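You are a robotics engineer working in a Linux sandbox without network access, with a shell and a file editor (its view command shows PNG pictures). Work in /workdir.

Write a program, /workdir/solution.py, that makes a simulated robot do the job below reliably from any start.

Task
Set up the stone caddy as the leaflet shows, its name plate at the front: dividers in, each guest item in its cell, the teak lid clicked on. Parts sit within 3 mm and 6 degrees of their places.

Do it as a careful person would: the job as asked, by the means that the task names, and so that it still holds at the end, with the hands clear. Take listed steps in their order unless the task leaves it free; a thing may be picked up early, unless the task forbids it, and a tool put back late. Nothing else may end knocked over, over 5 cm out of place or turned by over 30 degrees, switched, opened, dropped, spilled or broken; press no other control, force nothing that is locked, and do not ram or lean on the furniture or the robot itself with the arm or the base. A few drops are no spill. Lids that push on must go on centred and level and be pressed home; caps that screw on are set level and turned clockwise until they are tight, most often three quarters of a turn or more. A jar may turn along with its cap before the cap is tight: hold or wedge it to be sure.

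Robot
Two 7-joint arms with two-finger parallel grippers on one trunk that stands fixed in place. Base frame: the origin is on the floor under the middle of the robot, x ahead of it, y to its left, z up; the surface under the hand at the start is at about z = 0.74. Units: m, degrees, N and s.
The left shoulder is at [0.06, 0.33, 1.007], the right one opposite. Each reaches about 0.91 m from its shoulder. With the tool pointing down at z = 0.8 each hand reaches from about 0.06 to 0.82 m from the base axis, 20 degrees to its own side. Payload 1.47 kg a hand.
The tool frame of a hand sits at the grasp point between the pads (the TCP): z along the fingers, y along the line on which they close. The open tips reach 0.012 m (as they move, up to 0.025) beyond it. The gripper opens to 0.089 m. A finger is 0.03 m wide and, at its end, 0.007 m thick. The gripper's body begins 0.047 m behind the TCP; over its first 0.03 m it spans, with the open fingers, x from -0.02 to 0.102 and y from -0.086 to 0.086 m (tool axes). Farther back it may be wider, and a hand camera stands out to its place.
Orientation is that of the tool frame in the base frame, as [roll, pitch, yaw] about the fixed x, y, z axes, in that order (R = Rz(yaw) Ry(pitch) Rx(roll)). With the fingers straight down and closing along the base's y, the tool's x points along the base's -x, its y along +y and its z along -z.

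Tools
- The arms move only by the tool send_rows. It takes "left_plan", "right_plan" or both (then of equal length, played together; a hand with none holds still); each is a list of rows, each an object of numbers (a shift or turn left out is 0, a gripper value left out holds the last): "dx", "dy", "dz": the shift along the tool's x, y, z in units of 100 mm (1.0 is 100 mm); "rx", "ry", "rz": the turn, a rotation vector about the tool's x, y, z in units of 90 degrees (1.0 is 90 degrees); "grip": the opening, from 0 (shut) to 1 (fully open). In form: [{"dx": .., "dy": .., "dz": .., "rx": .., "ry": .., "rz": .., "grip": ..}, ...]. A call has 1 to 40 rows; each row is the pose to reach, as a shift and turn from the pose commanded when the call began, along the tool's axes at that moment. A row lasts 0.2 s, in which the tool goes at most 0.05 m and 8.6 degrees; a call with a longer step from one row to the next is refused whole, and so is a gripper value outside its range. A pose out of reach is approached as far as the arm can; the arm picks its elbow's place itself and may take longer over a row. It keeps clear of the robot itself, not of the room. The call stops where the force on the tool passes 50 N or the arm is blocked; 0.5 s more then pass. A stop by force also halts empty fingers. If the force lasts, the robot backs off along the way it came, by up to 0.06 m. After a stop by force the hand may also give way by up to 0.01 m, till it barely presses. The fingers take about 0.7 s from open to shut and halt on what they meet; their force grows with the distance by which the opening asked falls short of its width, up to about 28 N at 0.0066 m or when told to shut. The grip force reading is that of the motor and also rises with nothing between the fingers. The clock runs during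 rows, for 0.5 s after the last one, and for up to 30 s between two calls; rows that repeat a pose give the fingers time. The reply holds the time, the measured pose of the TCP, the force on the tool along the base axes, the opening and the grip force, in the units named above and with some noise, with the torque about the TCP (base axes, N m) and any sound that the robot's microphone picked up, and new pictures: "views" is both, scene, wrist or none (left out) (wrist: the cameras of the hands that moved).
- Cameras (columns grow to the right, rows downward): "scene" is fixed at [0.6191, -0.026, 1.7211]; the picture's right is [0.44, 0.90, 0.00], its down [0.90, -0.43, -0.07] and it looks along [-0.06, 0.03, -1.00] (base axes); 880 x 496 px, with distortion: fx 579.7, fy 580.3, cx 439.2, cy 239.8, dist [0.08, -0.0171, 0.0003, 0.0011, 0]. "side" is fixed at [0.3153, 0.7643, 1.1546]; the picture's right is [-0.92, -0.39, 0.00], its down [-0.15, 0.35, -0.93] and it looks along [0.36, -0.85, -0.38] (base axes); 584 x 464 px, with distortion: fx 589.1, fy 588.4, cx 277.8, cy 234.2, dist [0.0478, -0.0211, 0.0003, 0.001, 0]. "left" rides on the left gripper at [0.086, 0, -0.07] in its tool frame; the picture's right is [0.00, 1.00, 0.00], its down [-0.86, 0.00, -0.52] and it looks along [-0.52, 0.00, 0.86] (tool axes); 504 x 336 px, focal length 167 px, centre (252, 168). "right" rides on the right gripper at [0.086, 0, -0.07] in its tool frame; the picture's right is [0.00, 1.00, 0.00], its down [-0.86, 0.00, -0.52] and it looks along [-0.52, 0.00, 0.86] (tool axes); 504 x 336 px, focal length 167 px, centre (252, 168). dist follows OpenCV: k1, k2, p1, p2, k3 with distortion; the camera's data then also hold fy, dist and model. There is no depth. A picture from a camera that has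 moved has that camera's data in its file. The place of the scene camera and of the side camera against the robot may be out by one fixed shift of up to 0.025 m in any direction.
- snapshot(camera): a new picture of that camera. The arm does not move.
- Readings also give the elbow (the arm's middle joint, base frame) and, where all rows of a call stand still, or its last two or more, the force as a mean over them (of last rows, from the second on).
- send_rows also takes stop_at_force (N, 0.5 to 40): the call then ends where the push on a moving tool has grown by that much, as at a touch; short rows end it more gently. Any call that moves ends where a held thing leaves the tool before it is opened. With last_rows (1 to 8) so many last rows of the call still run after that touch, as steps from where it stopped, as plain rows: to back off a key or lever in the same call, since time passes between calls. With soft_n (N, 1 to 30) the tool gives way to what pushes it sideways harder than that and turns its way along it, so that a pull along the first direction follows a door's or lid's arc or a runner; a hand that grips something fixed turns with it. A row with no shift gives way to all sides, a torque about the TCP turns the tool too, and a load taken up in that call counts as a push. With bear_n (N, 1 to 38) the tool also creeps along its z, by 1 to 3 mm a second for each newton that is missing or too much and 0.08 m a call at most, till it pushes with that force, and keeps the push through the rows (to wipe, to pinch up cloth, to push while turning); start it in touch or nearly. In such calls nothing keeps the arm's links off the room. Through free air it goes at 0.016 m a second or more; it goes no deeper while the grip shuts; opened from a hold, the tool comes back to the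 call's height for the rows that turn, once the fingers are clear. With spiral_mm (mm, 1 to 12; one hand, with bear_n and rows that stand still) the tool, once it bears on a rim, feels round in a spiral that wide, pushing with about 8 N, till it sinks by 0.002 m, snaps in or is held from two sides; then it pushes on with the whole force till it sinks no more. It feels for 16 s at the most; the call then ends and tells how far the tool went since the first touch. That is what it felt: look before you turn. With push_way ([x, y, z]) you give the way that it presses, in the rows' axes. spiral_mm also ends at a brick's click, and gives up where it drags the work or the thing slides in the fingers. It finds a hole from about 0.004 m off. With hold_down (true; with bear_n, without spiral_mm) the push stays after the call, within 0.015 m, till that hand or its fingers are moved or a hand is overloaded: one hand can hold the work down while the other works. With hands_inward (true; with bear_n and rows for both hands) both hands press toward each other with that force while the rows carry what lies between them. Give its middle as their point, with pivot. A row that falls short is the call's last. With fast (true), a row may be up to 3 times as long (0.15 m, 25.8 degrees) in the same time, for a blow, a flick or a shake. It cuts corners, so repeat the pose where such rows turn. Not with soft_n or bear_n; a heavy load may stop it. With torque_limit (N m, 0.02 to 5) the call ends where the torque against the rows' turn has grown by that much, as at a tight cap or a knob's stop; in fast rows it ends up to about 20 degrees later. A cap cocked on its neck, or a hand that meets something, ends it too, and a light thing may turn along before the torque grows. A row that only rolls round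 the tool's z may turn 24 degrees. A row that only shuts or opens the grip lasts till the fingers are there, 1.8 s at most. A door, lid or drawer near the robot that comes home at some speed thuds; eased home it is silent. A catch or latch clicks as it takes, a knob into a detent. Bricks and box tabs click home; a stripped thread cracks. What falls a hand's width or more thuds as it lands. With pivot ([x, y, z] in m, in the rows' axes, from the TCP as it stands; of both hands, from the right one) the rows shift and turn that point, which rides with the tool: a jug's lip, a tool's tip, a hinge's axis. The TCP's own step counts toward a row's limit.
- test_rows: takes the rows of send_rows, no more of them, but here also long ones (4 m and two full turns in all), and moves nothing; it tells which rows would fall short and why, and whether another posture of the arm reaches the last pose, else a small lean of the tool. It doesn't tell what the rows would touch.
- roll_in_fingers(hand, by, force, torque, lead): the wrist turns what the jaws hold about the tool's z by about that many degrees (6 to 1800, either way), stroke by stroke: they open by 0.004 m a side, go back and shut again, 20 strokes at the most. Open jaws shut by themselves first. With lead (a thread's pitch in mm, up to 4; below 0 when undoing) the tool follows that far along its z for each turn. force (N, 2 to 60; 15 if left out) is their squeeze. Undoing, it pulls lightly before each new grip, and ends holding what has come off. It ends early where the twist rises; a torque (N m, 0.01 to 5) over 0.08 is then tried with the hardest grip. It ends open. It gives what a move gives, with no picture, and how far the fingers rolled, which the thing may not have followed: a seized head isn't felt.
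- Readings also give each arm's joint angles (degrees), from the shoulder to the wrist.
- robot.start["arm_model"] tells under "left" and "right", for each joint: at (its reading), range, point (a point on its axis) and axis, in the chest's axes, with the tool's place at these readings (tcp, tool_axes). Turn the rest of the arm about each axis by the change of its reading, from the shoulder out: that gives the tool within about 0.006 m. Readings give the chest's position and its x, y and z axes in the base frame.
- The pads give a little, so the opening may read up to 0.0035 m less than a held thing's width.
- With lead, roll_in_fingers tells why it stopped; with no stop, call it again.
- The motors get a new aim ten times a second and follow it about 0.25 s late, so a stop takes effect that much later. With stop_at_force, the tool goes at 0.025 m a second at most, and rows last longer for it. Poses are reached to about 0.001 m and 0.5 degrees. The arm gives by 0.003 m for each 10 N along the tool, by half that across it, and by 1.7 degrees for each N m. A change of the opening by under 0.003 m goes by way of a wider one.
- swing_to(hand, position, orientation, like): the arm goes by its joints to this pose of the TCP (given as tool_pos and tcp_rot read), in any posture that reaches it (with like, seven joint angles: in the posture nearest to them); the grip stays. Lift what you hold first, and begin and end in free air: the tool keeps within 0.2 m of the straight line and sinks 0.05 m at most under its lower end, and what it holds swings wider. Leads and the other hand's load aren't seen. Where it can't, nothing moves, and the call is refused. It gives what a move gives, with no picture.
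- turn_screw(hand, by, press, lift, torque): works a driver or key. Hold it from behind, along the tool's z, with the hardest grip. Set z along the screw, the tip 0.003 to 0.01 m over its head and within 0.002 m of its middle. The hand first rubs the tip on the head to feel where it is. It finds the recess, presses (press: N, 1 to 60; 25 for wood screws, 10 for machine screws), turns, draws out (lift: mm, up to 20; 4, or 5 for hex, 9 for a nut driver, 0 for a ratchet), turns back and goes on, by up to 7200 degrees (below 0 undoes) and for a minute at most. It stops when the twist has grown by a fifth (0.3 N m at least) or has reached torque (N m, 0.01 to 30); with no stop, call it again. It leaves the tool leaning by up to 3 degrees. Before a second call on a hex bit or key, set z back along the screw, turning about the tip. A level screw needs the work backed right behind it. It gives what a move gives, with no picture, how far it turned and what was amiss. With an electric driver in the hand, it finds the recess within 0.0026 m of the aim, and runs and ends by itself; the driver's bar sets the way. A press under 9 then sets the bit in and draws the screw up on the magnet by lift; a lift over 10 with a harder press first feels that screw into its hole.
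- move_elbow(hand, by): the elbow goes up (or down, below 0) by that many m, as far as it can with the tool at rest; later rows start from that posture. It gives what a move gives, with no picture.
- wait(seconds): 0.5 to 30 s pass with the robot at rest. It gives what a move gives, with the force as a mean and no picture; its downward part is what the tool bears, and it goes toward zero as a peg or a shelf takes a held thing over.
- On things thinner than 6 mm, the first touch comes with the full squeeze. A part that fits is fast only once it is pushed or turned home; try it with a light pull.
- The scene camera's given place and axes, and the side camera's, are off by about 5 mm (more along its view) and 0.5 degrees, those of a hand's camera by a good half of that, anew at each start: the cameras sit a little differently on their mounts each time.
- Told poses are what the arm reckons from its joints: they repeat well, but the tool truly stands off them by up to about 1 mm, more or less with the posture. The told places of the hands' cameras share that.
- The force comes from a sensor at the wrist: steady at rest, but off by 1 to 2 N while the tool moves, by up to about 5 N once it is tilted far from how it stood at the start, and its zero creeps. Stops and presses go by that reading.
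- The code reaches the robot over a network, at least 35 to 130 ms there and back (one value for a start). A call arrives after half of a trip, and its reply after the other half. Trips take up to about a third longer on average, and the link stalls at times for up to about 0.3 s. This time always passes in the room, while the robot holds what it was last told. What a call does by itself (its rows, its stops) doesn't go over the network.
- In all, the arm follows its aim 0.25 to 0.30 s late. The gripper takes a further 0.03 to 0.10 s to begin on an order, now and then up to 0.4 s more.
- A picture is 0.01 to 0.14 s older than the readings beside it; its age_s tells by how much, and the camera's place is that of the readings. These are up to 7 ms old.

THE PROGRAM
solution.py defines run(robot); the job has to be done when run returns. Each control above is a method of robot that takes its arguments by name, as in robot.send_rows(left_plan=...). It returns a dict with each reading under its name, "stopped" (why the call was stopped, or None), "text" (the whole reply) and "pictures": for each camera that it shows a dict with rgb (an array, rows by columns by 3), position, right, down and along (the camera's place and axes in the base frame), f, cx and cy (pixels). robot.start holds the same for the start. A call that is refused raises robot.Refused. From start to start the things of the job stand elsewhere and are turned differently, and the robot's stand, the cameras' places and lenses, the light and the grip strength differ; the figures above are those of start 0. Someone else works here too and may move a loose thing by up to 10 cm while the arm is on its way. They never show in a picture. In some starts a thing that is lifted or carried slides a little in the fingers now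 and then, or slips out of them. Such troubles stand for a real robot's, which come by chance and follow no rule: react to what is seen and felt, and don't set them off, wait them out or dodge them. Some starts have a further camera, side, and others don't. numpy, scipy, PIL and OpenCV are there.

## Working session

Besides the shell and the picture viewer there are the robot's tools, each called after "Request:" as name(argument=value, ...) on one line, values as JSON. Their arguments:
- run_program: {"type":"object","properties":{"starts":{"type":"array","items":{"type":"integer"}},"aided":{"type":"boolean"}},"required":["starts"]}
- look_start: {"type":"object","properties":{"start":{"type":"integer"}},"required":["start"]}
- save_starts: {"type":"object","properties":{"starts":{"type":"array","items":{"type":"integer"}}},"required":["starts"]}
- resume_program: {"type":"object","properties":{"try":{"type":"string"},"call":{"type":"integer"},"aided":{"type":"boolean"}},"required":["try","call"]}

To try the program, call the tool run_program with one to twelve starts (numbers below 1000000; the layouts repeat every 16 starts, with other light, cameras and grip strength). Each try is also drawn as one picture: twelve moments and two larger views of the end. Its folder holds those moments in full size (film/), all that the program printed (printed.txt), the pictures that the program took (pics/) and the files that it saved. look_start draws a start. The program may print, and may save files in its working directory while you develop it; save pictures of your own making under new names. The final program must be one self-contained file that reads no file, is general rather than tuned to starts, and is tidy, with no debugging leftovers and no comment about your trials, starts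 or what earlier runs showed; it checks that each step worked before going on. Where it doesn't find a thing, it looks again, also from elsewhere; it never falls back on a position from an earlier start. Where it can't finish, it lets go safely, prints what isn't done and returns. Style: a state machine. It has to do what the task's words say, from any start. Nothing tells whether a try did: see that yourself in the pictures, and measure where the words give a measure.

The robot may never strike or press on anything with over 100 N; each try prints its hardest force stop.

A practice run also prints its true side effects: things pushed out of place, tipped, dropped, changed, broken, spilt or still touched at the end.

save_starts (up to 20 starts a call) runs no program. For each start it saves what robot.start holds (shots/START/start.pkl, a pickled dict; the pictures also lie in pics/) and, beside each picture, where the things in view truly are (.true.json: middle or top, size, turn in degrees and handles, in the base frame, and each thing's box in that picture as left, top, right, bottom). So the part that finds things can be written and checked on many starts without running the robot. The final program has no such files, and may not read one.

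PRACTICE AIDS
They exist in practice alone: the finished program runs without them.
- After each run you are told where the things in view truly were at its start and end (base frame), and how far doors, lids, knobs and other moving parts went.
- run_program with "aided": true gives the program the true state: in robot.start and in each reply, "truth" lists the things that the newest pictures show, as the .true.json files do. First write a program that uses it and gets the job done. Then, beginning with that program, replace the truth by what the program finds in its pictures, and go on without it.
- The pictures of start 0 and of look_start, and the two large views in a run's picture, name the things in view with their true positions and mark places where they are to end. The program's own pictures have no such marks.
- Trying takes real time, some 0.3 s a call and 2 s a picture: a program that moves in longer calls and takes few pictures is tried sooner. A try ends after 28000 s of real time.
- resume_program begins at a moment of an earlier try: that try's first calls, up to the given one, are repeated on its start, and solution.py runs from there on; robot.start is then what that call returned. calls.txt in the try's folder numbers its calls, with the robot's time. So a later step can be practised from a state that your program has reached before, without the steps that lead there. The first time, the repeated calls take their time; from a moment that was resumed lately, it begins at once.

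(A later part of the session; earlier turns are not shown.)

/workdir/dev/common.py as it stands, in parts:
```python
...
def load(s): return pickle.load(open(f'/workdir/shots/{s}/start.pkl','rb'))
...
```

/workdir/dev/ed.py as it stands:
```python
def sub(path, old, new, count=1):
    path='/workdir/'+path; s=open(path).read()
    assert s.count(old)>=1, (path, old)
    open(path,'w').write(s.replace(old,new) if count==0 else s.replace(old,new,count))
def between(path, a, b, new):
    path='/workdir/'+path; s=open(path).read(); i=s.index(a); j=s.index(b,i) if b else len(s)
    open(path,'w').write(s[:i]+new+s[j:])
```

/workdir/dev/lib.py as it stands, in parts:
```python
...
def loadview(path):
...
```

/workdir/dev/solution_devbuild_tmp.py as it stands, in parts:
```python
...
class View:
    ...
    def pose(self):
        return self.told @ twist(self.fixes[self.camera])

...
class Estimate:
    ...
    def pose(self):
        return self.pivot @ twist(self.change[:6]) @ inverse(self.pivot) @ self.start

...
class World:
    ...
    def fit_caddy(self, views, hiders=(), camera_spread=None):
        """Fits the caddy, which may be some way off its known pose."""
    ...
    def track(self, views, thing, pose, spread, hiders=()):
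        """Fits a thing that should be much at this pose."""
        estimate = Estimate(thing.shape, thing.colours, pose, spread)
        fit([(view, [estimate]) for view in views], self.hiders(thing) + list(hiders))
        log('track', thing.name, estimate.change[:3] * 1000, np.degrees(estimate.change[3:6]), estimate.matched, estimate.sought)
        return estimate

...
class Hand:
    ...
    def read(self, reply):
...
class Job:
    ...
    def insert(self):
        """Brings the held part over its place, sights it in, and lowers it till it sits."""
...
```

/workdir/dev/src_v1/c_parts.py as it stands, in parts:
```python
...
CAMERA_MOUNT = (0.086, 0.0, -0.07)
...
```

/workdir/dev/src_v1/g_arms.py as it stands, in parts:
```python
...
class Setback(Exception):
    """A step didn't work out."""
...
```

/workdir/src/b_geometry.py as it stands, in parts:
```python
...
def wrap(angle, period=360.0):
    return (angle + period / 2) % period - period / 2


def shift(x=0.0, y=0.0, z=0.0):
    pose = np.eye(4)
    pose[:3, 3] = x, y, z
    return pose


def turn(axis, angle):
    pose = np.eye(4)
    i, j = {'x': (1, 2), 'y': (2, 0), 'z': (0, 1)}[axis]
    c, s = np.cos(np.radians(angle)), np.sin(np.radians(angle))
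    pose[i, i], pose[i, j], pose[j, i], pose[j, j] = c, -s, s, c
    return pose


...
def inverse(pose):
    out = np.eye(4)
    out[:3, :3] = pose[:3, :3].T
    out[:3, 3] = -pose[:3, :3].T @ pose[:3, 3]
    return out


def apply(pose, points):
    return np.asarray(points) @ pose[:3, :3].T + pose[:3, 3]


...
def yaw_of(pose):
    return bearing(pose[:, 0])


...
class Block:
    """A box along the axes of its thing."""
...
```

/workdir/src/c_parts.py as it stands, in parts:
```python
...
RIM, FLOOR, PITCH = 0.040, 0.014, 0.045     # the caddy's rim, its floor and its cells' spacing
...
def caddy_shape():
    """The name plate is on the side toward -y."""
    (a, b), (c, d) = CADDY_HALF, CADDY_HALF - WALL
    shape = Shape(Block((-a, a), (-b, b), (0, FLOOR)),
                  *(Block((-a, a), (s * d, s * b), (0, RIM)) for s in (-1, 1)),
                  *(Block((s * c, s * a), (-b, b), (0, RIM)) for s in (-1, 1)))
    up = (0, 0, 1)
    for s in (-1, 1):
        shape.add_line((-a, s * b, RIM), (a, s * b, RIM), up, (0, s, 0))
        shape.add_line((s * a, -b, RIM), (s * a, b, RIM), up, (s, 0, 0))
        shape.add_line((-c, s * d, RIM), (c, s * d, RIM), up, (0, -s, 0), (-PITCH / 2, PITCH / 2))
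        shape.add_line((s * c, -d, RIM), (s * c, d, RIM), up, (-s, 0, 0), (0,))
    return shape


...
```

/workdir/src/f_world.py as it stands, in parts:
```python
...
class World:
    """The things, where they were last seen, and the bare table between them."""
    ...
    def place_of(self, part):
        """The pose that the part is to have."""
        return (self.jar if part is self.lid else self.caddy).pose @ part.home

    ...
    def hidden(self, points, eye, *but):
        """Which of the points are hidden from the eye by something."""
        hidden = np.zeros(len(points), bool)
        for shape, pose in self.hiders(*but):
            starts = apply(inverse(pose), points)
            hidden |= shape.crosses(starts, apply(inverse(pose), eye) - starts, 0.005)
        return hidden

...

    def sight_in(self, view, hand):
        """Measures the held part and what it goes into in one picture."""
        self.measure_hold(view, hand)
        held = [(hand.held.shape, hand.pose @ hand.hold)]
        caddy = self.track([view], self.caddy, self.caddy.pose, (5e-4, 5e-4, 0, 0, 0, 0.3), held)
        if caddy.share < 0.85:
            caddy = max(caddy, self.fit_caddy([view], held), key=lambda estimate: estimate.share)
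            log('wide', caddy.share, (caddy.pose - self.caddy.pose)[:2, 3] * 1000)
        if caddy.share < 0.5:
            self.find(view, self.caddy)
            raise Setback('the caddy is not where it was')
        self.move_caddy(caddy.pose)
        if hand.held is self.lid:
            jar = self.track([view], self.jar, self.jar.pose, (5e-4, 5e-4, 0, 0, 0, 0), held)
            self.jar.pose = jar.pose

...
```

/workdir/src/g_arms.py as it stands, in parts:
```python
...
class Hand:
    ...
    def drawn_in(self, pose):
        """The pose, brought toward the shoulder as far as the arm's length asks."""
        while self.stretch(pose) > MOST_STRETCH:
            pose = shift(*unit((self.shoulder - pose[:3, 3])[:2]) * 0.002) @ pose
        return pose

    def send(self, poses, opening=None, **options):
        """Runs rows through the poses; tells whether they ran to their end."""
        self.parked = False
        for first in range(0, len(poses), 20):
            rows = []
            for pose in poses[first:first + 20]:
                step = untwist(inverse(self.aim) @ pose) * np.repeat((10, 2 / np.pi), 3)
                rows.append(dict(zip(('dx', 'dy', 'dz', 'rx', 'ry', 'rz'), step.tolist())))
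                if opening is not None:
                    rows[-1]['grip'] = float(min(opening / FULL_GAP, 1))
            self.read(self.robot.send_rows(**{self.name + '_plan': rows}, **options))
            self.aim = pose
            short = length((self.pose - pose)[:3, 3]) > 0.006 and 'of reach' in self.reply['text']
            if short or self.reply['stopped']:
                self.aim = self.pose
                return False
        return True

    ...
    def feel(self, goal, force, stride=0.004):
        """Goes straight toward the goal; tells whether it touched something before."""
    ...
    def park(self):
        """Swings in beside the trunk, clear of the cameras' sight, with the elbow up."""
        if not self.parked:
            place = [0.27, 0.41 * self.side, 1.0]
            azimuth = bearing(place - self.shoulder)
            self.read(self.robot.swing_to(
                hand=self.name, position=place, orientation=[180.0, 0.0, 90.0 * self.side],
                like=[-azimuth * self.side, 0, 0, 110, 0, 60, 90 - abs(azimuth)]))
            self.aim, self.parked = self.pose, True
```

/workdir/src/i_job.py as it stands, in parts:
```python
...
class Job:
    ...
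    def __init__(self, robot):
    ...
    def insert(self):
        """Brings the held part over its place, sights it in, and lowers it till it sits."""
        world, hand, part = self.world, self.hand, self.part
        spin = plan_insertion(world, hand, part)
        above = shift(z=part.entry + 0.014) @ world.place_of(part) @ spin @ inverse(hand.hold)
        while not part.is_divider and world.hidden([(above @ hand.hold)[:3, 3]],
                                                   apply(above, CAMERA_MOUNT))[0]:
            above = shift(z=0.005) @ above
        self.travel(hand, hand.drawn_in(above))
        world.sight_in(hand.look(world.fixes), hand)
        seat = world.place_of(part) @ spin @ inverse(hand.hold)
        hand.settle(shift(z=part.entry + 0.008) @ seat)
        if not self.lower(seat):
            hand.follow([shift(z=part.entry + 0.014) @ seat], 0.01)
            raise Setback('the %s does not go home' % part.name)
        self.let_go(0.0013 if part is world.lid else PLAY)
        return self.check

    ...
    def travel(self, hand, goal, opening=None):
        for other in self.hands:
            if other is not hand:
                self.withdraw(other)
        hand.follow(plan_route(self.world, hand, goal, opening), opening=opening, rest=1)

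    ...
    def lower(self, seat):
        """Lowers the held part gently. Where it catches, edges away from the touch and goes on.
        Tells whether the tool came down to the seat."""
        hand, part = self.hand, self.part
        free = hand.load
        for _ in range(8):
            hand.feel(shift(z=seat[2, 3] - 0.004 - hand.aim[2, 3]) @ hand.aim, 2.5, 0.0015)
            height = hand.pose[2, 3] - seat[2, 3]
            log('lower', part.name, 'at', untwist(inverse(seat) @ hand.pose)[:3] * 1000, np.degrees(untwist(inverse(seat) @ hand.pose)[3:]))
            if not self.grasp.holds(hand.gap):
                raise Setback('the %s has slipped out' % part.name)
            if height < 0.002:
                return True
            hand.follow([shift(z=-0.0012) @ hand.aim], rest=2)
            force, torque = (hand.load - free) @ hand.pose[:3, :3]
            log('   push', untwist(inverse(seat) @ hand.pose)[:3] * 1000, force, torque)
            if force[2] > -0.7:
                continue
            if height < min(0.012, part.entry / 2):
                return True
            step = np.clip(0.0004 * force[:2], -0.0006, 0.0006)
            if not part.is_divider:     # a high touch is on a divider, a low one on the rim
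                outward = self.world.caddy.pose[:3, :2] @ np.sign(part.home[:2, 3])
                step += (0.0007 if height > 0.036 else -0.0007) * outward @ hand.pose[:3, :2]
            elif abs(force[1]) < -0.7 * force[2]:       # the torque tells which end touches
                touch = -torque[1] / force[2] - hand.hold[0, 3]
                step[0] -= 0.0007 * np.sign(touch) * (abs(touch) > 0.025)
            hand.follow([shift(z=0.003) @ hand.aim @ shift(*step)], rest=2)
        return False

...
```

View /workdir/dev/v_lid203.png

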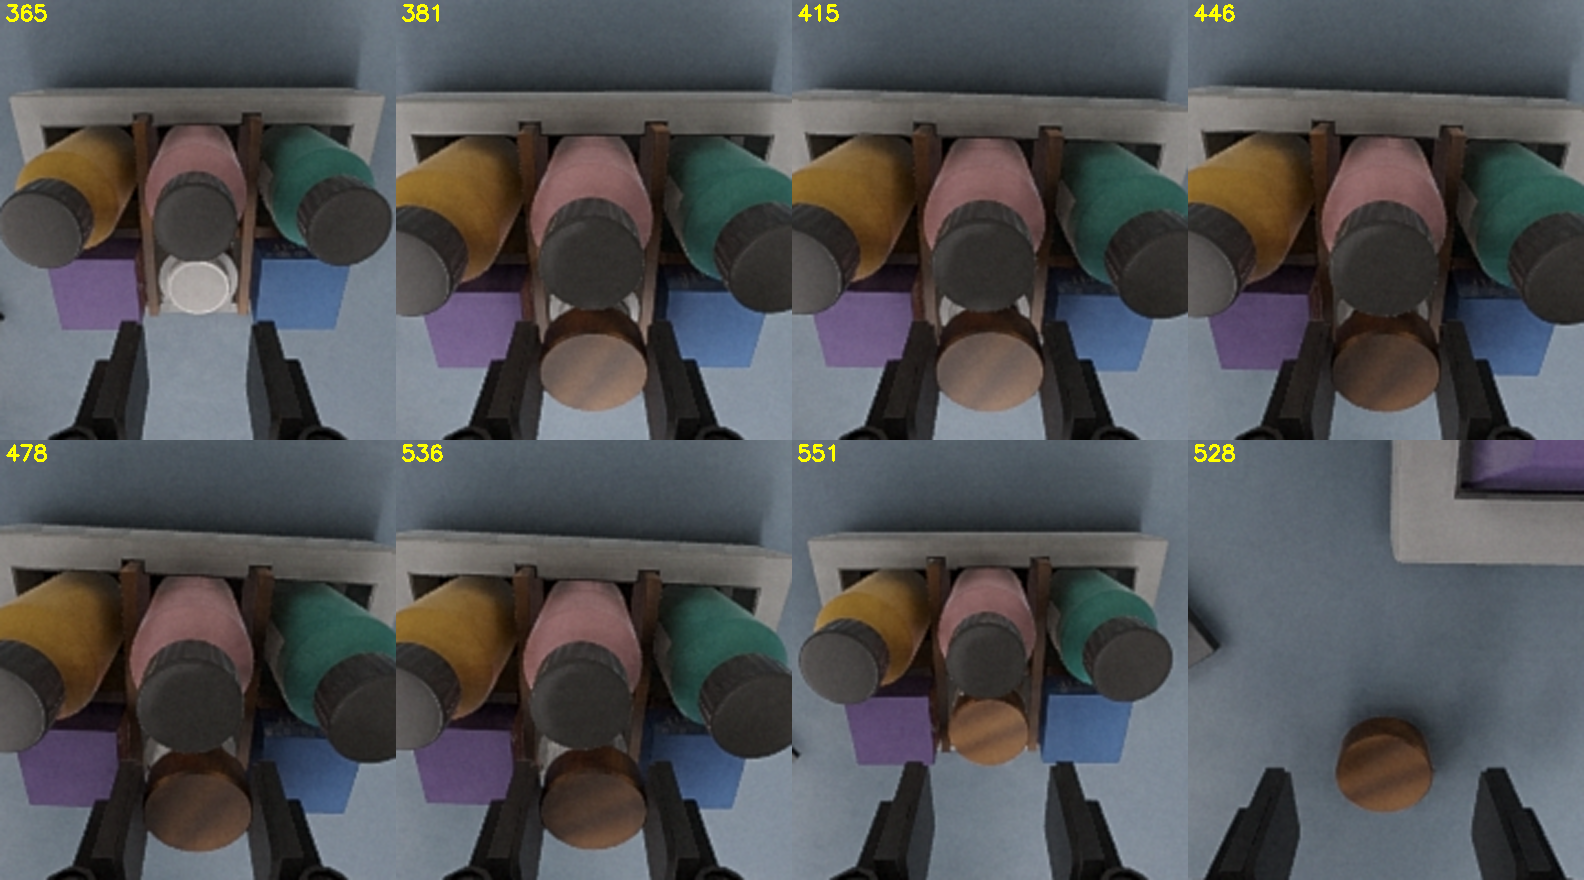

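```bash
cd /workdir; sed -n 60,207p src/b_geometry.py; cat dev/lib.py; cat dev/ed.py
```

```text
    return np.degrees(np.arccos(np.clip(pose[2, 2], -1, 1)))


def length(vector):
    return float(np.linalg.norm(vector))


def unit(vectors):
    return vectors / np.maximum(np.linalg.norm(vectors, axis=-1, keepdims=True), 1e-12)


class Block:
    """A box along the axes of its thing."""

    def __init__(self, x, y, z):
        self.low, self.high = np.sort([x, y, z], axis=1).T
        self.corners = np.array(list(itertools.product(*zip(self.low, self.high))))

    def distance(self, points):
        out = np.maximum(self.low - points, points - self.high)
        return np.linalg.norm(np.maximum(out, 0), axis=-1) + np.minimum(out.max(-1), 0)

    def skin(self, step):
        lines = [np.linspace(a, b, int(np.ceil((b - a) / step)) + 1)
                 for a, b in zip(self.low, self.high)]
        points = np.stack(np.meshgrid(*lines), axis=-1).reshape(-1, 3)
        return points[self.distance(points) > -1e-9]

    def crosses(self, starts, ways, grow):
        """Which of the stretches from starts to starts + ways pass through it."""
        ways = np.where(np.abs(ways) < 1e-12, 1e-12, ways)
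        a, b = (self.low - grow - starts) / ways, (self.high + grow - starts) / ways
        return np.maximum(np.minimum(a, b).max(-1), 0) < np.minimum(np.maximum(a, b).min(-1), 1)


class Drum:
    """A cylinder round the z axis of its thing."""

    def __init__(self, radius, foot, top):
        self.radius, self.foot, self.top = radius, foot, top
        around = np.linspace(0, 2 * np.pi, 20, endpoint=False)
        self.corners = np.array([(radius * np.cos(a), radius * np.sin(a), z)
                                 for z in (foot, top) for a in around])

    def distance(self, points):
        across = np.hypot(points[..., 0], points[..., 1]) - self.radius
        along = np.maximum(self.foot - points[..., 2], points[..., 2] - self.top)
        return (np.hypot(np.maximum(across, 0), np.maximum(along, 0))
                + np.minimum(np.maximum(across, along), 0))

    def skin(self, step):
        heights = np.linspace(self.foot, self.top, int(np.ceil((self.top - self.foot) / step)) + 1)
        return np.vstack([self.corners[:20] * (1, 1, 0) + (0, 0, z) for z in heights])

    def crosses(self, starts, ways, grow):
        a = np.maximum((ways[:, :2] ** 2).sum(1), 1e-14)
        b = (starts[:, :2] * ways[:, :2]).sum(1)
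        square = b * b - a * ((starts[:, :2] ** 2).sum(1) - (self.radius + grow) ** 2)
        root = np.sqrt(np.maximum(square, 0))
        rise = np.where(np.abs(ways[:, 2]) < 1e-12, 1e-12, ways[:, 2])
        c, d = (self.foot - grow - starts[:, 2]) / rise, (self.top + grow - starts[:, 2]) / rise
        enter = np.maximum(np.maximum((-b - root) / a, np.minimum(c, d)), 0)
        leave = np.minimum(np.minimum((-b + root) / a, np.maximum(c, d)), 1)
        return (square > 0) & (enter < leave)


class Shape:
    """Convex solids, and the edges by which a camera can measure them."""

    STEP = 0.002

    def __init__(self, *solids):
        self.solids = list(solids)
        self.corners = np.vstack([solid.corners for solid in solids])
        ends = np.cumsum([0] + [len(solid.corners) for solid in solids])
        self.spans = [slice(a, b) for a, b in zip(ends, ends[1:])]      # each solid's corners
        self.low, self.high = self.corners.min(0), self.corners.max(0)
        self.middle = (self.low + self.high) / 2
        self.core = solids[0].corners.mean(0)       # the middle of the first solid, its body
        self.skin = np.vstack([solid.skin(0.012) for solid in solids])
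        self.limbs = []
        self.wire = np.zeros((0, 4, 3))     # point, tangent and the normals of the two faces

    def add_line(self, start, end, first, second, gaps=()):
        start, end = np.array(start, float), np.array(end, float)
        size = length(end - start)
        along = np.linspace(0.0012, size - 0.0012, max(2, round(size / self.STEP)))
        for gap in gaps:
            along = along[np.abs(along - size / 2 - gap) > 0.005]
        way = (end - start) / size
        self.wire = np.vstack([self.wire, [(start + way * s, way, first, second) for s in along]])
        return self

    def add_block_edges(self, block, gaps=None):
        """All twelve edges; gaps tells, by the side's z (1 or -1), where notches cut along x."""
        axes, ends = np.eye(3), {-1: block.low, 1: block.high}
        for way, (j, k) in enumerate(((2, 1), (2, 0), (0, 1))):
            for side_j, side_k in itertools.product((-1, 1), repeat=2):
                start = block.low.copy()
                start[j], start[k] = ends[side_j][j], ends[side_k][k]
                end = start.copy()
                end[way] = block.high[way]
                cuts = (gaps or {}).get(side_j, ()) if way == 0 else ()
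                self.add_line(start, end, axes[j] * side_j, axes[k] * side_k, cuts)
        return self

    def add_ring(self, radius, z, facing):
        around = np.linspace(0, 2 * np.pi, round(2 * np.pi * radius / self.STEP), endpoint=False)
        out = np.c_[np.cos(around), np.sin(around), 0 * around]
        ring = [(o * radius + (0, 0, z), (-o[1], o[0], 0), (0, 0, facing), o) for o in out]
        self.wire = np.vstack([self.wire, ring])
        return self

    def add_limbs(self, *drums):
        self.limbs += drums
        return self

    def distance(self, points):
        return np.min([solid.distance(points) for solid in self.solids], axis=0)

    def crosses(self, starts, ways, grow=0.0):
        return np.any([solid.crosses(starts, ways, grow) for solid in self.solids], axis=0)

    def edges(self, eye):
        """The edge points that show from eye, with tangents, the way off the thing, and
        whether each lies on its outline."""
        points, tangents, first, second = self.wire.transpose(1, 0, 2)
        sight = unit(eye - points)
        a, b = (first * sight).sum(1), (second * sight).sum(1)
        sliver = ((a > 0) & (a < 0.06)) | ((b > 0) & (b < 0.06))
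        shown = ((a > 0) | (b > 0)) & ~sliver
        crease = (a > 0) & (b > 0)
        outward = np.where(crease[:, None], second - first, first + second)
        parts = [(points[shown], tangents[shown], outward[shown], crease[shown])]
        for drum in self.limbs:
            if np.hypot(*eye[:2]) > drum.radius * 1.2:
                spread = np.arccos(drum.radius / np.hypot(*eye[:2]))
                z = np.arange(drum.foot + 0.002, drum.top - 0.001, self.STEP)[:, None] * (0, 0, 1)
                for angle in np.arctan2(eye[1], eye[0]) + np.array([-spread, spread]):
                    out = np.array([np.cos(angle), np.sin(angle), 0])
                    parts.append((z + out * drum.radius, 0 * z + (0, 0, 1), 0 * z + out,
                                  np.zeros(len(z), bool)))
        points, tangents, outward, crease = (np.concatenate(part) for part in zip(*parts))
        outside = points + np.where(crease[:, None], 0, unit(outward) * 0.0008)
        free = ~self.crosses(outside + unit(eye - points) * 0.001, eye - points)
        outline = ~crease & ~self.crosses(outside, points - eye)
        return points[free], tangents[free], outward[free], outline[free]

import glob,pickle,json
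exec(''.join(open(f).read() for f in sorted(glob.glob('/workdir/src/[a-y]_*.py'))))
from common import load,truth,grid
def told_tool(d,h):
    T=shift(*d[h+'_tool_pos']);T[:3,:3]=Rotation.from_euler('xyz',d[h+'_tcp_rot'],degrees=True).as_matrix();return T
def overlay(view,matches,k=3,box=None,extra=()):
    im=cv2.resize(view.rgb[:,:,::-1].astype(np.uint8),None,fx=k,fy=k,interpolation=cv2.INTER_CUBIC)
    allp=[]
    for v,e,pts,pix,nrm,_ in matches:
        if v is not view: continue
        pose=e.frame(v)@e.pose
        P=e.shape.edges(apply(inverse(pose),v.pose[:3,3]))[0]
        for q in v.project(apply(pose,P)): cv2.circle(im,tuple(np.int32(np.round((q+.5)*k-.5))),1,(0,0,255),-1)
        if len(pts)==0: continue
        miss=((v.project(apply(pose,pts))-pix)*nrm).sum(1)
        for q,m in zip(pix,miss): cv2.circle(im,tuple(np.int32(np.round((q+.5)*k-.5))),1,(0,255,0) if abs(m)<.8 else (0,255,255),-1)
        if e.colours!=('finger',): allp.append(pix)
    if box and allp:
        c=(np.vstack(allp).min(0)+np.vstack(allp).max(0))/2*k
        im=cv2.warpAffine(im,np.array([[1,0,-int(c[0]-box/2)],[0,1,-int(c[1]-box/2)]],float),(box,box))
    return im
def misses(matches):
    return [((v.project(apply(e.frame(v)@e.pose,pts))-pix)*nrm).sum(1) for v,e,pts,pix,nrm,_ in matches]
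NM={'shampoo':'guest shampoo bottle','body lotion':'guest body lotion bottle','shower gel':'guest shower gel bottle','bath salts':'bath salts box','shower cap':'shower cap box','cotton jar':'cotton jar','teak lid':'teak lid','long divider':'long divider','first short divider':'short divider','second short divider':'short divider','caddy':'stone caddy'}
def outline(v,things,col=(0,255,0)):
    im=v.rgb[:,:,::-1].astype(np.uint8).copy()
    for th in things:
        mask,win=v.silhouette(th.shape,th.pose); full=np.zeros(v.size,np.uint8); full[win]=mask
        cv2.drawContours(im,cv2.findContours(full,0,1)[0],-1,col,1)
    return im
def surveyed(pic,T):
    w=World(); v=View('scene',pic,w.fixes); w.survey(v)
    t=[t for t in T if t['name']=='stone caddy'][0]; P=standing(*t['centre'][:2],TABLE,t['yaw'])
    v.fixes['scene'][:3]=-v.told[:3,:3].T@(w.caddy.pose[:3,3]-P[:3,3])
    fit([(v,[Estimate(w.caddy.shape,w.caddy.colours,P,np.zeros(6))])],camera_spread=(.02,.02,.015,.5,.5,.5))
    for th in w.known(): th.pose=None
    w.caddy.pose=P; w.survey(v); w.chart_room(v); w.front_known=True
    return w,v
def log(*a): print(*[np.round(x,2) if isinstance(x,(float,np.ndarray)) else x for x in a])
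class Fake:
    def __init__(s): s.start=load(0)
def hands(): return [Hand(Fake(),'left',1),Hand(Fake(),'right',-1)]
def true_world(s):
    T=truth(s); w,v=surveyed(load(s)['pictures']['scene'],T); return w,v
def loadview(path):
    d=pickle.load(open(path,'rb')); w=World(); w.fixes.update({c:f.copy() for c,f in d['state']['fixes'].items()})
    for t in [w.leaflet,w.caddy]+w.parts: t.pose,t.rest,t.placed=d['state']['things'][t.name]
    w.room+=1
    import os
    for f in sorted(glob.glob(os.path.dirname(path)+'/state*.pkl'))[:6]:
        th=pickle.load(open(f,'rb'))[2]; r=[th[p.name] for p in w.parts[:3]]
        if all(x[0] is not None and x[1]=='racked' for x in r): w.stand.pose=standing(*np.mean([x[0] for x in r],0)[:2,3],TABLE,yaw_of(r[0][0]))
    return w,View(d['camera'],d['picture'],w.fixes,d['tool'],d['gap']),d
def sub(path, old, new, count=1):
    path='/workdir/'+path; s=open(path).read()
    assert s.count(old)>=1, (path, old)
    open(path,'w').write(s.replace(old,new) if count==0 else s.replace(old,new,count))
def between(path, a, b, new):
    path='/workdir/'+path; s=open(path).read(); i=s.index(a); j=s.index(b,i) if b else len(s)
    open(path,'w').write(s[:i]+new+s[j:])
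```

```bash
cd /workdir; cp -r src dev/src_v7; python - <<'E'
import sys; sys.path.insert(0,'dev')
from ed import *
sub('src/b_geometry.py',"""        self.limbs = []
""","""        self.limbs = []
        self.grazing = 0.06                 # a face seen this nearly edge on blurs its edges
""")
sub('src/b_geometry.py',"sliver = ((a > 0) & (a < 0.06)) | ((b > 0) & (b < 0.06))","sliver = ((a > 0) & (a < self.grazing)) | ((b > 0) & (b < self.grazing))")
E
cat > dev/t15.py <<'E'
import sys,os,re; sys.path.insert(0,'/workdir/dev'); os.chdir('/workdir/dev')
exec(open('/workdir/dev/lib.py').read())
def log(*a): pass
from multiprocessing import Pool
jobs=[]
for lg in sorted(glob.glob('/workdir/runs/03[2-9]*/log.txt')+glob.glob('/workdir/runs/040*/log.txt')):
    for l in open(lg):
        m=re.match(r'\d+ #(\d+) hold ',l)
        if m:
            p=os.path.dirname(lg)+'/views/%03d.pkl'%int(m.group(1))
            if os.path.exists(p): jobs.append(p)
def one(p):
    out=[]
    for g in (0.06,0.10,0.14):
        w,v,d=loadview(p); w.caddy.shape.grazing=g
        name,hold=d['state']['held'][v.camera]; part=[q for q in w.parts if q.name==name][0]
        held=[(part.shape,v.tool@hold)]
        a=w.track([v],w.caddy,w.caddy.pose,(5e-4,5e-4,0,0,0,0.3),held); b=w.fit_caddy([v],held)
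        dev=lambda e:np.r_[(e.pose-w.caddy.pose)[:2,3]*1000,wrap(yaw_of(e.pose)-yaw_of(w.caddy.pose))]
        out.append((a.share,a.sought,*dev(a),b.share,*dev(b)))
    return p,name,np.array(out)
if __name__=='__main__':
    R=Pool(os.cpu_count()).map(one,jobs); pickle.dump(R,open('t15.pkl','wb'))
    A=np.array([r[2] for r in R]); print(len(R))
    for i,g in enumerate((0.06,0.10,0.14)):
        a=A[:,i]; print(g,'share pct',np.round(np.percentile(a[:,0],[0,2,10,50]),2),'sought min',a[:,1].min(),'narrow rms',np.round(np.sqrt((a[:,2:5]**2).mean(0)),2),'wide-narrow max',np.round(np.abs(a[:,6:9]-a[:,2:5]).max(0),2))
    for p,n,o in R:
        if o[:,0].min()<0.68 or np.abs(o[:,6:8]-o[:,2:4]).max()>0.6 or np.abs(o[:,2:4]-o[0,2:4]).max()>0.4:
            print(p[14:],n); print(np.round(o,2))
E
nproc; time python dev/t15.py 2>&1 | tail -90
```

```text
2
[[ 8.00e-01  3.35e+02  8.00e-02  6.10e-01  2.00e-02  7.90e-01  8.00e-02
   6.50e-01  1.00e-02]
 [ 8.40e-01  2.82e+02  8.00e-02 -1.00e-02  3.00e-02  8.40e-01  8.00e-02
  -0.00e+00  3.00e-02]
 [ 8.40e-01  2.82e+02  8.00e-02 -1.00e-02  3.00e-02  8.40e-01  8.00e-02
  -0.00e+00  3.00e-02]]
034_start30/views/072.pkl long divider
[[ 8.10e-01  3.34e+02  1.00e-01  5.10e-01  6.00e-02  8.10e-01  1.00e-01
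   5.50e-01  7.00e-02]
 [ 8.10e-01  2.82e+02  1.20e-01 -1.60e-01  5.00e-02  8.10e-01  1.30e-01
  -9.00e-01  6.00e-02]
 [ 8.10e-01  2.82e+02  1.20e-01 -1.60e-01  5.00e-02  8.10e-01  1.30e-01
  -9.00e-01  6.00e-02]]
034_start30/views/098.pkl first short divider
[[ 8.00e-01  4.00e+02 -6.70e-01 -4.50e-01 -1.40e-01  8.10e-01 -7.10e-01
  -4.60e-01 -1.70e-01]
 [ 8.60e-01  3.25e+02 -1.80e-01 -4.50e-01 -3.00e-02  8.60e-01 -2.40e-01
  -4.60e-01 -5.00e-02]
 [ 8.60e-01  3.25e+02 -1.80e-01 -4.50e-01 -3.00e-02  8.60e-01 -2.40e-01
  -4.60e-01 -5.00e-02]]
034_start31/views/101.pkl second short divider
[[ 8.10e-01  3.88e+02 -8.60e-01  2.50e-01  2.00e-02  8.20e-01 -9.20e-01
   2.50e-01  1.20e-01]
 [ 8.30e-01  3.12e+02 -2.00e-01  2.40e-01  8.00e-02  8.20e-01 -2.30e-01
   2.50e-01  9.00e-02]
 [ 8.30e-01  3.12e+02 -2.00e-01  2.40e-01  8.00e-02  8.20e-01 -2.30e-01
   2.50e-01  9.00e-02]]
034_start32/views/076.pkl long divider
[[ 8.30e-01  3.27e+02 -1.20e-01  3.20e-01  1.00e-02  8.30e-01 -1.20e-01
   3.40e-01  1.00e-02]
 [ 8.80e-01  2.76e+02 -1.10e-01 -2.20e-01  1.00e-02  8.80e-01 -1.20e-01
  -3.00e-01  2.00e-02]
 [ 8.80e-01  2.76e+02 -1.10e-01 -2.20e-01  1.00e-02  8.80e-01 -1.20e-01
  -2.90e-01  2.00e-02]]
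034_start33/views/081.pkl first short divider
[[ 9.60e-01  4.02e+02 -6.40e-01 -1.40e-01 -2.00e-01  9.50e-01 -6.50e-01
  -1.40e-01 -2.30e-01]
 [ 9.50e-01  3.25e+02 -2.30e-01 -1.80e-01 -1.20e-01  9.50e-01 -2.40e-01
  -1.90e-01 -1.20e-01]
 [ 9.50e-01  3.25e+02 -2.30e-01 -1.80e-01 -1.20e-01  9.50e-01 -2.40e-01
  -1.90e-01 -1.20e-01]]
034_start33/views/106.pkl second short divider
[[ 8.50e-01  3.92e+02 -5.80e-01  4.80e-01  8.00e-02  8.50e-01 -6.10e-01
   4.90e-01  9.00e-02]
 [ 9.00e-01  3.16e+02  4.00e-02  4.80e-01  8.00e-02  9.00e-01  5.00e-02
   4.80e-01  9.00e-02]
 [ 9.00e-01  3.16e+02  4.00e-02  4.80e-01  8.00e-02  9.00e-01  5.00e-02
   4.80e-01  9.00e-02]]
034_start34/views/116.pkl first short divider
[[ 8.60e-01  4.00e+02 -1.00e+00 -2.20e-01  5.00e-02  8.50e-01 -9.70e-01
  -2.20e-01  4.00e-02]
 [ 8.30e-01  3.23e+02 -1.90e-01 -2.10e-01  6.00e-02  8.30e-01 -2.10e-01
  -2.10e-01  8.00e-02]
 [ 8.30e-01  3.23e+02 -1.90e-01 -2.10e-01  6.00e-02  8.30e-01 -2.10e-01
  -2.10e-01  8.00e-02]]
034_start36/views/052.pkl long divider
[[ 7.70e-01  3.32e+02 -3.00e-02  7.20e-01  7.00e-02  7.80e-01 -3.00e-02
   8.30e-01  8.00e-02]
 [ 8.30e-01  2.81e+02 -2.00e-02 -5.00e-02  4.00e-02  8.40e-01 -2.00e-02
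  -5.00e-02  5.00e-02]
 [ 8.30e-01  2.81e+02 -2.00e-02 -5.00e-02  4.00e-02  8.40e-01 -2.00e-02
  -5.00e-02  5.00e-02]]
034_start36/views/132.pkl shampoo
[[ 9.70e-01  2.99e+02  1.40e-01 -7.60e-01 -6.00e-02  9.70e-01  1.40e-01
  -8.20e-01 -6.00e-02]
 [ 9.70e-01  2.99e+02  1.40e-01 -7.60e-01 -6.00e-02  9.70e-01  1.40e-01
  -8.20e-01 -6.00e-02]
 [ 9.90e-01  1.75e+02  7.00e-01 -4.60e-01 -2.00e-02  9.90e-01  8.30e-01
  -5.10e-01  2.00e-02]]
034_start37/views/079.pkl long divider
[[ 8.80e-01  3.38e+02  1.70e-01  3.60e-01  1.90e-01  8.60e-01  1.70e-01
   3.90e-01  2.30e-01]
 [ 9.00e-01  2.84e+02  1.70e-01 -1.80e-01  1.50e-01  8.90e-01  1.80e-01
  -2.00e-01  1.70e-01]
 [ 9.00e-01  2.84e+02  1.70e-01 -1.80e-01  1.50e-01  8.90e-01  1.80e-01
  -2.00e-01  1.70e-01]]
040_start203/views/379.pkl teak lid
[[ 5.10e-01  1.54e+02 -9.00e-02 -9.00e-02 -7.00e-02  5.40e-01 -1.71e+00
  -1.70e-01  5.00e-02]
 [ 8.80e-01  7.70e+01 -9.00e-02 -9.00e-02 -5.00e-02  8.80e-01 -1.10e-01
  -8.00e-02 -7.00e-02]
 [ 8.80e-01  7.70e+01 -9.00e-02 -9.00e-02 -5.00e-02  8.80e-01 -1.10e-01
  -8.00e-02 -7.00e-02]]
040_start209/views/051.pkl long divider
[[ 8.20e-01  3.32e+02  5.00e-02  2.00e-01  3.00e-02  8.30e-01  5.00e-02
   2.30e-01  2.00e-02]
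 [ 8.80e-01  2.80e+02  5.00e-02 -6.70e-01  1.00e-02  8.90e-01  5.00e-02
  -1.06e+00  3.00e-02]
 [ 8.80e-01  2.80e+02  5.00e-02 -6.70e-01  1.00e-02  8.90e-01  5.00e-02
  -1.07e+00  3.00e-02]]
real	0m56.782s
user	1m44.106s
sys	0m1.326s
```

```bash
cd /workdir/dev; python - <<'E'
import pickle,numpy as np
np.set_printoptions(suppress=True,linewidth=150)
R=pickle.load(open('t15.pkl','rb')); A=np.array([r[2] for r in R]); print(len(R))
for i,g in enumerate((0.06,0.10,0.14)):
    a=A[:,i]; print(g,'share pct',np.round(np.percentile(a[:,0],[0,2,10,50]),2),'sought min',a[:,1].min(),'narrow rms',np.round(np.sqrt((a[:,2:5]**2).mean(0)),2),'wide-narrow max',np.round(np.abs(a[:,6:9]-a[:,2:5]).max(0),2))
for kind in ('long','short','sham','lotion','gel','salts','cap','jar','lid'):
    k=[i for i,r in enumerate(R) if kind in r[1]]
    print(kind,len(k),*[ '| %.2f n%3d mean %s sd %s'%(A[k,i,0].min(),A[k,i,1].min(),np.round(A[k,i,2:4].mean(0),2),np.round(A[k,i,2:4].std(0),2)) for i in (0,1)])
E
```

```text
166
0.06 share pct [0.51 0.72 0.8  0.94] sought min 78.0 narrow rms [0.42 0.39 0.16] wide-narrow max [1.62 0.66 0.29]
0.1 share pct [0.75 0.78 0.84 0.96] sought min 73.0 narrow rms [0.4  0.38 0.16] wide-narrow max [0.31 0.74 0.31]
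0.14 share pct [0.75 0.79 0.85 0.96] sought min 73.0 narrow rms [0.4  0.37 0.16] wide-narrow max [0.3  0.74 0.31]
long 18 | 0.73 n269 mean [0.03 0.26] sd [0.13 0.29] | 0.79 n269 mean [ 0.03 -0.18] sd [0.14 0.27]
short 36 | 0.71 n311 mean [-0.18 -0.06] sd [0.41 0.33] | 0.76 n311 mean [-0.01 -0.06] sd [0.32 0.34]
sham 17 | 0.93 n196 mean [-0.07 -0.3 ] sd [0.27 0.32] | 0.93 n196 mean [-0.05 -0.3 ] sd [0.25 0.33]
lotion 17 | 0.87 n187 mean [-0.09  0.2 ] sd [0.32 0.26] | 0.89 n187 mean [-0.01  0.2 ] sd [0.33 0.25]
gel 16 | 0.92 n181 mean [0.42 0.26] sd [0.25 0.32] | 0.94 n181 mean [0.44 0.25] sd [0.22 0.32]
salts 16 | 0.80 n210 mean [-0.2  -0.22] sd [0.64 0.34] | 0.80 n208 mean [-0.2  -0.23] sd [0.64 0.34]
cap 16 | 0.75 n137 mean [0.13 0.1 ] sd [0.48 0.35] | 0.75 n137 mean [0.13 0.1 ] sd [0.48 0.36]
jar 15 | 0.61 n 78 mean [ 0.02 -0.19] sd [0.39 0.45] | 0.86 n 73 mean [ 0.02 -0.19] sd [0.39 0.45]
lid 15 | 0.51 n120 mean [ 0.1  -0.09] sd [0.33 0.33] | 0.85 n 75 mean [ 0.1  -0.09] sd [0.33 0.33]
```

```bash
cd /workdir; python - <<'E'
import sys; sys.path.insert(0,'dev')
from ed import *
sub('src/b_geometry.py',"""        self.grazing = 0.06                 # a face seen this nearly edge on blurs its edges
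        self.wire = np.zeros((0, 4, 3))     # point, tangent and the normals of the two faces
""","""        self.wire = np.zeros((0, 4, 3))     # point, tangent and the normals of the two faces
        self.grazing = grazing              # the sine under which a face's edges run together
""")
sub('src/b_geometry.py',"    def __init__(self, *solids):\n        self.solids = list(solids)","    def __init__(self, *solids, grazing=0.06):\n        self.solids = list(solids)")
sub('src/c_parts.py',"*(Block((s * c, s * a), (-b, b), (0, RIM)) for s in (-1, 1)))","*(Block((s * c, s * a), (-b, b), (0, RIM)) for s in (-1, 1)), grazing=0.11)")
sub('src/f_world.py',"""            caddy = max(caddy, self.fit_caddy([view], held), key=lambda estimate: estimate.share)
            log('wide', caddy.share, (caddy.pose - self.caddy.pose)[:2, 3] * 1000)
""","""            moved = self.fit_caddy([view], held)
            log('wide', moved.share, (moved.pose - self.caddy.pose)[:2, 3] * 1000)
            caddy = moved if moved.share > caddy.share + 0.05 else caddy
""")
sub('src/i_job.py',"""        above = shift(z=part.entry + 0.014) @ world.place_of(part) @ spin @ inverse(hand.hold)
        while not part.is_divider and world.hidden([(above @ hand.hold)[:3, 3]],
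                                                   apply(above, CAMERA_MOUNT))[0]:
            above = shift(z=0.005) @ above
        self.travel(hand, hand.drawn_in(above))
""","""        above = shift(z=part.entry + 0.014) @ world.place_of(part) @ spin @ inverse(hand.hold)
        while not world.in_sight(part, above @ hand.hold, apply(above, CAMERA_MOUNT)):
            above = shift(z=0.005) @ above
        self.travel(hand, hand.drawn_in(above))
""")
sub('src/f_world.py',"""    def sight_in(self, view, hand):
""","""    def in_sight(self, part, pose, eye):
        \"\"\"Whether the eye sees past the bottles to the foot of an item that is held at this pose;
        for the lid, also to the rim of the jar.\"\"\"
        points = [pose[:3, 3]]
        if part is self.lid:
            points += list(apply(self.jar.pose, self.jar.shape.solids[-1].corners[20:]))
        return part.is_divider or not self.hidden(np.array(points), eye, self.jar).any()

    def sight_in(self, view, hand):
""")
sub('src/i_job.py',"""        for _ in range(8):
            hand.feel(shift(z=seat""","""        for attempt in range(8):
            hand.feel(shift(z=seat""")
sub('src/i_job.py',"""            if not part.is_divider:     # a high touch is on a divider, a low one on the rim
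""","""            if part is self.world.lid:  # the jar's flat rim gives no hint, so try all round
                step = apply(inverse(hand.aim) @ seat @ turn('z', 154 * attempt), (0.002, 0, 0))[:2]
            elif not part.is_divider:   # a high touch is on a divider, a low one on the rim
""")
sub('src/g_arms.py',"""    def send(self, poses, opening=None, **options):
""","""    def move(self, tool, **arguments):
        \"\"\"Calls one of the robot's tools. An overload is a setback, whatever the move was for.\"\"\"
        self.parked = False
        self.read(tool(**arguments))
        if any(word in (self.reply['stopped'] or '') for word in ('limit', 'blocked')):
            self.aim = self.pose
            raise Setback('the %s hand was %s' % (self.name, self.reply['stopped']))

    def send(self, poses, opening=None, **options):
""")
sub('src/g_arms.py',"""        self.parked = False
        for first in range(0, len(poses), 20):""","""        for first in range(0, len(poses), 20):""")
sub('src/g_arms.py',"self.read(self.robot.send_rows(**{self.name + '_plan': rows}, **options))","self.move(self.robot.send_rows, **{self.name + '_plan': rows}, **options)")
sub('src/g_arms.py',"""            self.read(self.robot.swing_to(
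                hand=self.name, position=place, orientation=[180.0, 0.0, 90.0 * self.side],
                like=[-azimuth * self.side, 0, 0, 110, 0, 60, 90 - abs(azimuth)]))
""","""            self.move(self.robot.swing_to, hand=self.name, position=place,
                      orientation=[180.0, 0.0, 90.0 * self.side],
                      like=[-azimuth * self.side, 0, 0, 110, 0, 60, 90 - abs(azimuth)])
""")
E
sed -n 1,58p src/b_geometry.py | grep -n "def apply" -A4; grep -h "blocked" runs/*/log.txt | grep -v EXC | cut -c1-150; cat dev/tort.py | head -60
```

```text
46:def apply(pose, points):
47-    return np.asarray(points) @ pose[:3, :3].T + pose[:3, 3]
48-
49-
50-def bearing(vector):
1233 #416   ! send_rows stopped in row 6 (left hand): the arm was blocked; the commanded pose is now the measured one {'stops so far': 1}
1321 #466   ! send_rows stopped in row 6 (left hand): the arm was blocked; the commanded pose is now the measured one {'stops so far': 2}
1347 #482   ! send_rows stopped in row 6 (left hand): the arm was blocked; the commanded pose is now the measured one {'stops so far': '4, the hardest
1577 #594   ! send_rows stopped in row 6 (right hand): the arm was blocked; the commanded pose is now the measured one {'stops so far': '10, the harde
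1628 #619   ! send_rows stopped in row 6 (right hand): the arm was blocked; the commanded pose is now the measured one {'stops so far': '11, the harde

# ---- repeated injected drops ----
_RNG = np.random.default_rng(int.from_bytes(os.urandom(4), 'big'))
_COUNT = collections.Counter()
_DROP = [None]
_TIMES = lambda part: 3 if part.is_divider else 0
_LAST = 'second short divider'
_travel0 = Job.travel
def _travel(self, hand, goal, opening=None):
    part = hand.held
    if part and self.errand == self.insert and _COUNT[part.name] < _TIMES(part) and self.grasp is part.head:
        w = self.world
        for other in self.hands:
            if other is not hand: self.withdraw(other)
        where = 'stand' if part.is_divider and _RNG.random() < 0.5 else 'caddy'
        for _ in range(200):
            heading = apply(turn('z', _RNG.uniform(0, 360)), (0.025, 0, 0))
            if where == 'stand':
                pose = w.stand.pose @ standing(_RNG.uniform(-.04, .04), _RNG.uniform(-.075, .075), _RNG.uniform(.03, .1), _RNG.normal(0, 20) + 180 * _RNG.integers(2))
                tool = pose @ inverse(hand.hold)
            else:
                tool = shift(*_RNG.uniform(-.07, .07, 2), _RNG.uniform(0, .04)) @ goal @ turn('z', _RNG.normal(0, 15))
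            way = [shift(*heading * s * _RNG.choice([0, 1])) @ tool for s in (-1,)] + [tool] * 1
            way = [way[0], tool, shift(*(tool - way[0])[:3, 3]) @ tool]
            skin = np.vstack([gripper_points(0.05), apply(hand.hold, part.shape.skin)])
            if all(map(hand.reaches, way)) and w.clearance(swept(way, skin)) > 0.008: break
        _travel0(self, hand, way[0])
        _COUNT[part.name] += 1
        _DROP[0] = 0, hand.gap
        hand.send(way + way[-1:] * 2)
        log('INJECTED drop', part.name, 'over', where, 'attempts before', self.attempts[part])
        self.attempts[part] = 0
        self.robot.wait(seconds=1.0)
        raise Setback('injected drop of the ' + part.name)
    _travel0(self, hand, goal, opening)
Job.travel = _travel
def _inject(robot, k):
    if _DROP[0]:
        (row, gap), _DROP[0] = _DROP[0], None
        for r in (k.get('left_plan') or k.get('right_plan'))[row:]: r['grip'] = (gap + 0.014) / FULL_GAP
    return robot.send_rows(**k)
Job.MOST_ATTEMPTS = 12
_tick0 = Job.tick_off
def _tick(self):
    log('DONE', self.part.name, 'attempts', self.attempts[self.part])
    state = _tick0(self)
    return state if self.part.name != _LAST else self.give_up
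Job.tick_off = _tick
```

```bash
cd /workdir; python - <<'E'
import sys; sys.path.insert(0,'dev')
from ed import *
between('src/f_world.py',"    def in_sight(","    def sight_in(",'''    def in_sight(self, part, pose, eye):
        """Whether the eye sees past the bottles to the foot of an item that is held at this pose;
        for the lid, also to the top of the jar."""
        points = [pose[:3, 3]]
        if part is self.lid:
            points.append(apply(self.jar.pose, (0, 0, self.jar.top)))
        return part.is_divider or not self.hidden(np.array(points), eye, self.jar).any()

''')
sub('src/i_job.py',"""        above = shift(z=part.entry + 0.014) @ world.place_of(part) @ spin @ inverse(hand.hold)
        while not world.in_sight(part, above @ hand.hold, apply(above, CAMERA_MOUNT)):
            above = shift(z=0.005) @ above
""","""        for rise in part.entry + np.arange(0.014, 0.07, 0.005):
            above = shift(z=rise) @ world.place_of(part) @ spin @ inverse(hand.hold)
            if world.in_sight(part, above @ hand.hold, apply(above, CAMERA_MOUNT)):
                break
""")
E
cat > dev/e_lid.py <<'E'

# ---- injected error of the jar's place ----
_sight0 = World.sight_in
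_ERR = [True]
def _sight(self, view, hand):
    _sight0(self, view, hand)
    if hand.held is self.lid and _ERR[0]:
        _ERR[0] = False
        angle = int.from_bytes(os.urandom(2), 'big') % 360
        off = apply(turn('z', angle), (0.0026, 0, 0))
        self.jar.pose = shift(*off) @ self.jar.pose
        log('INJECTED lid offset', off * 1000, 'in tool', off @ hand.pose[:3, :3] * 1000)
World.sight_in = _sight
E
dev/build.sh dev/dbg.py dev/e_lid.py
```

```text
(no output)
```

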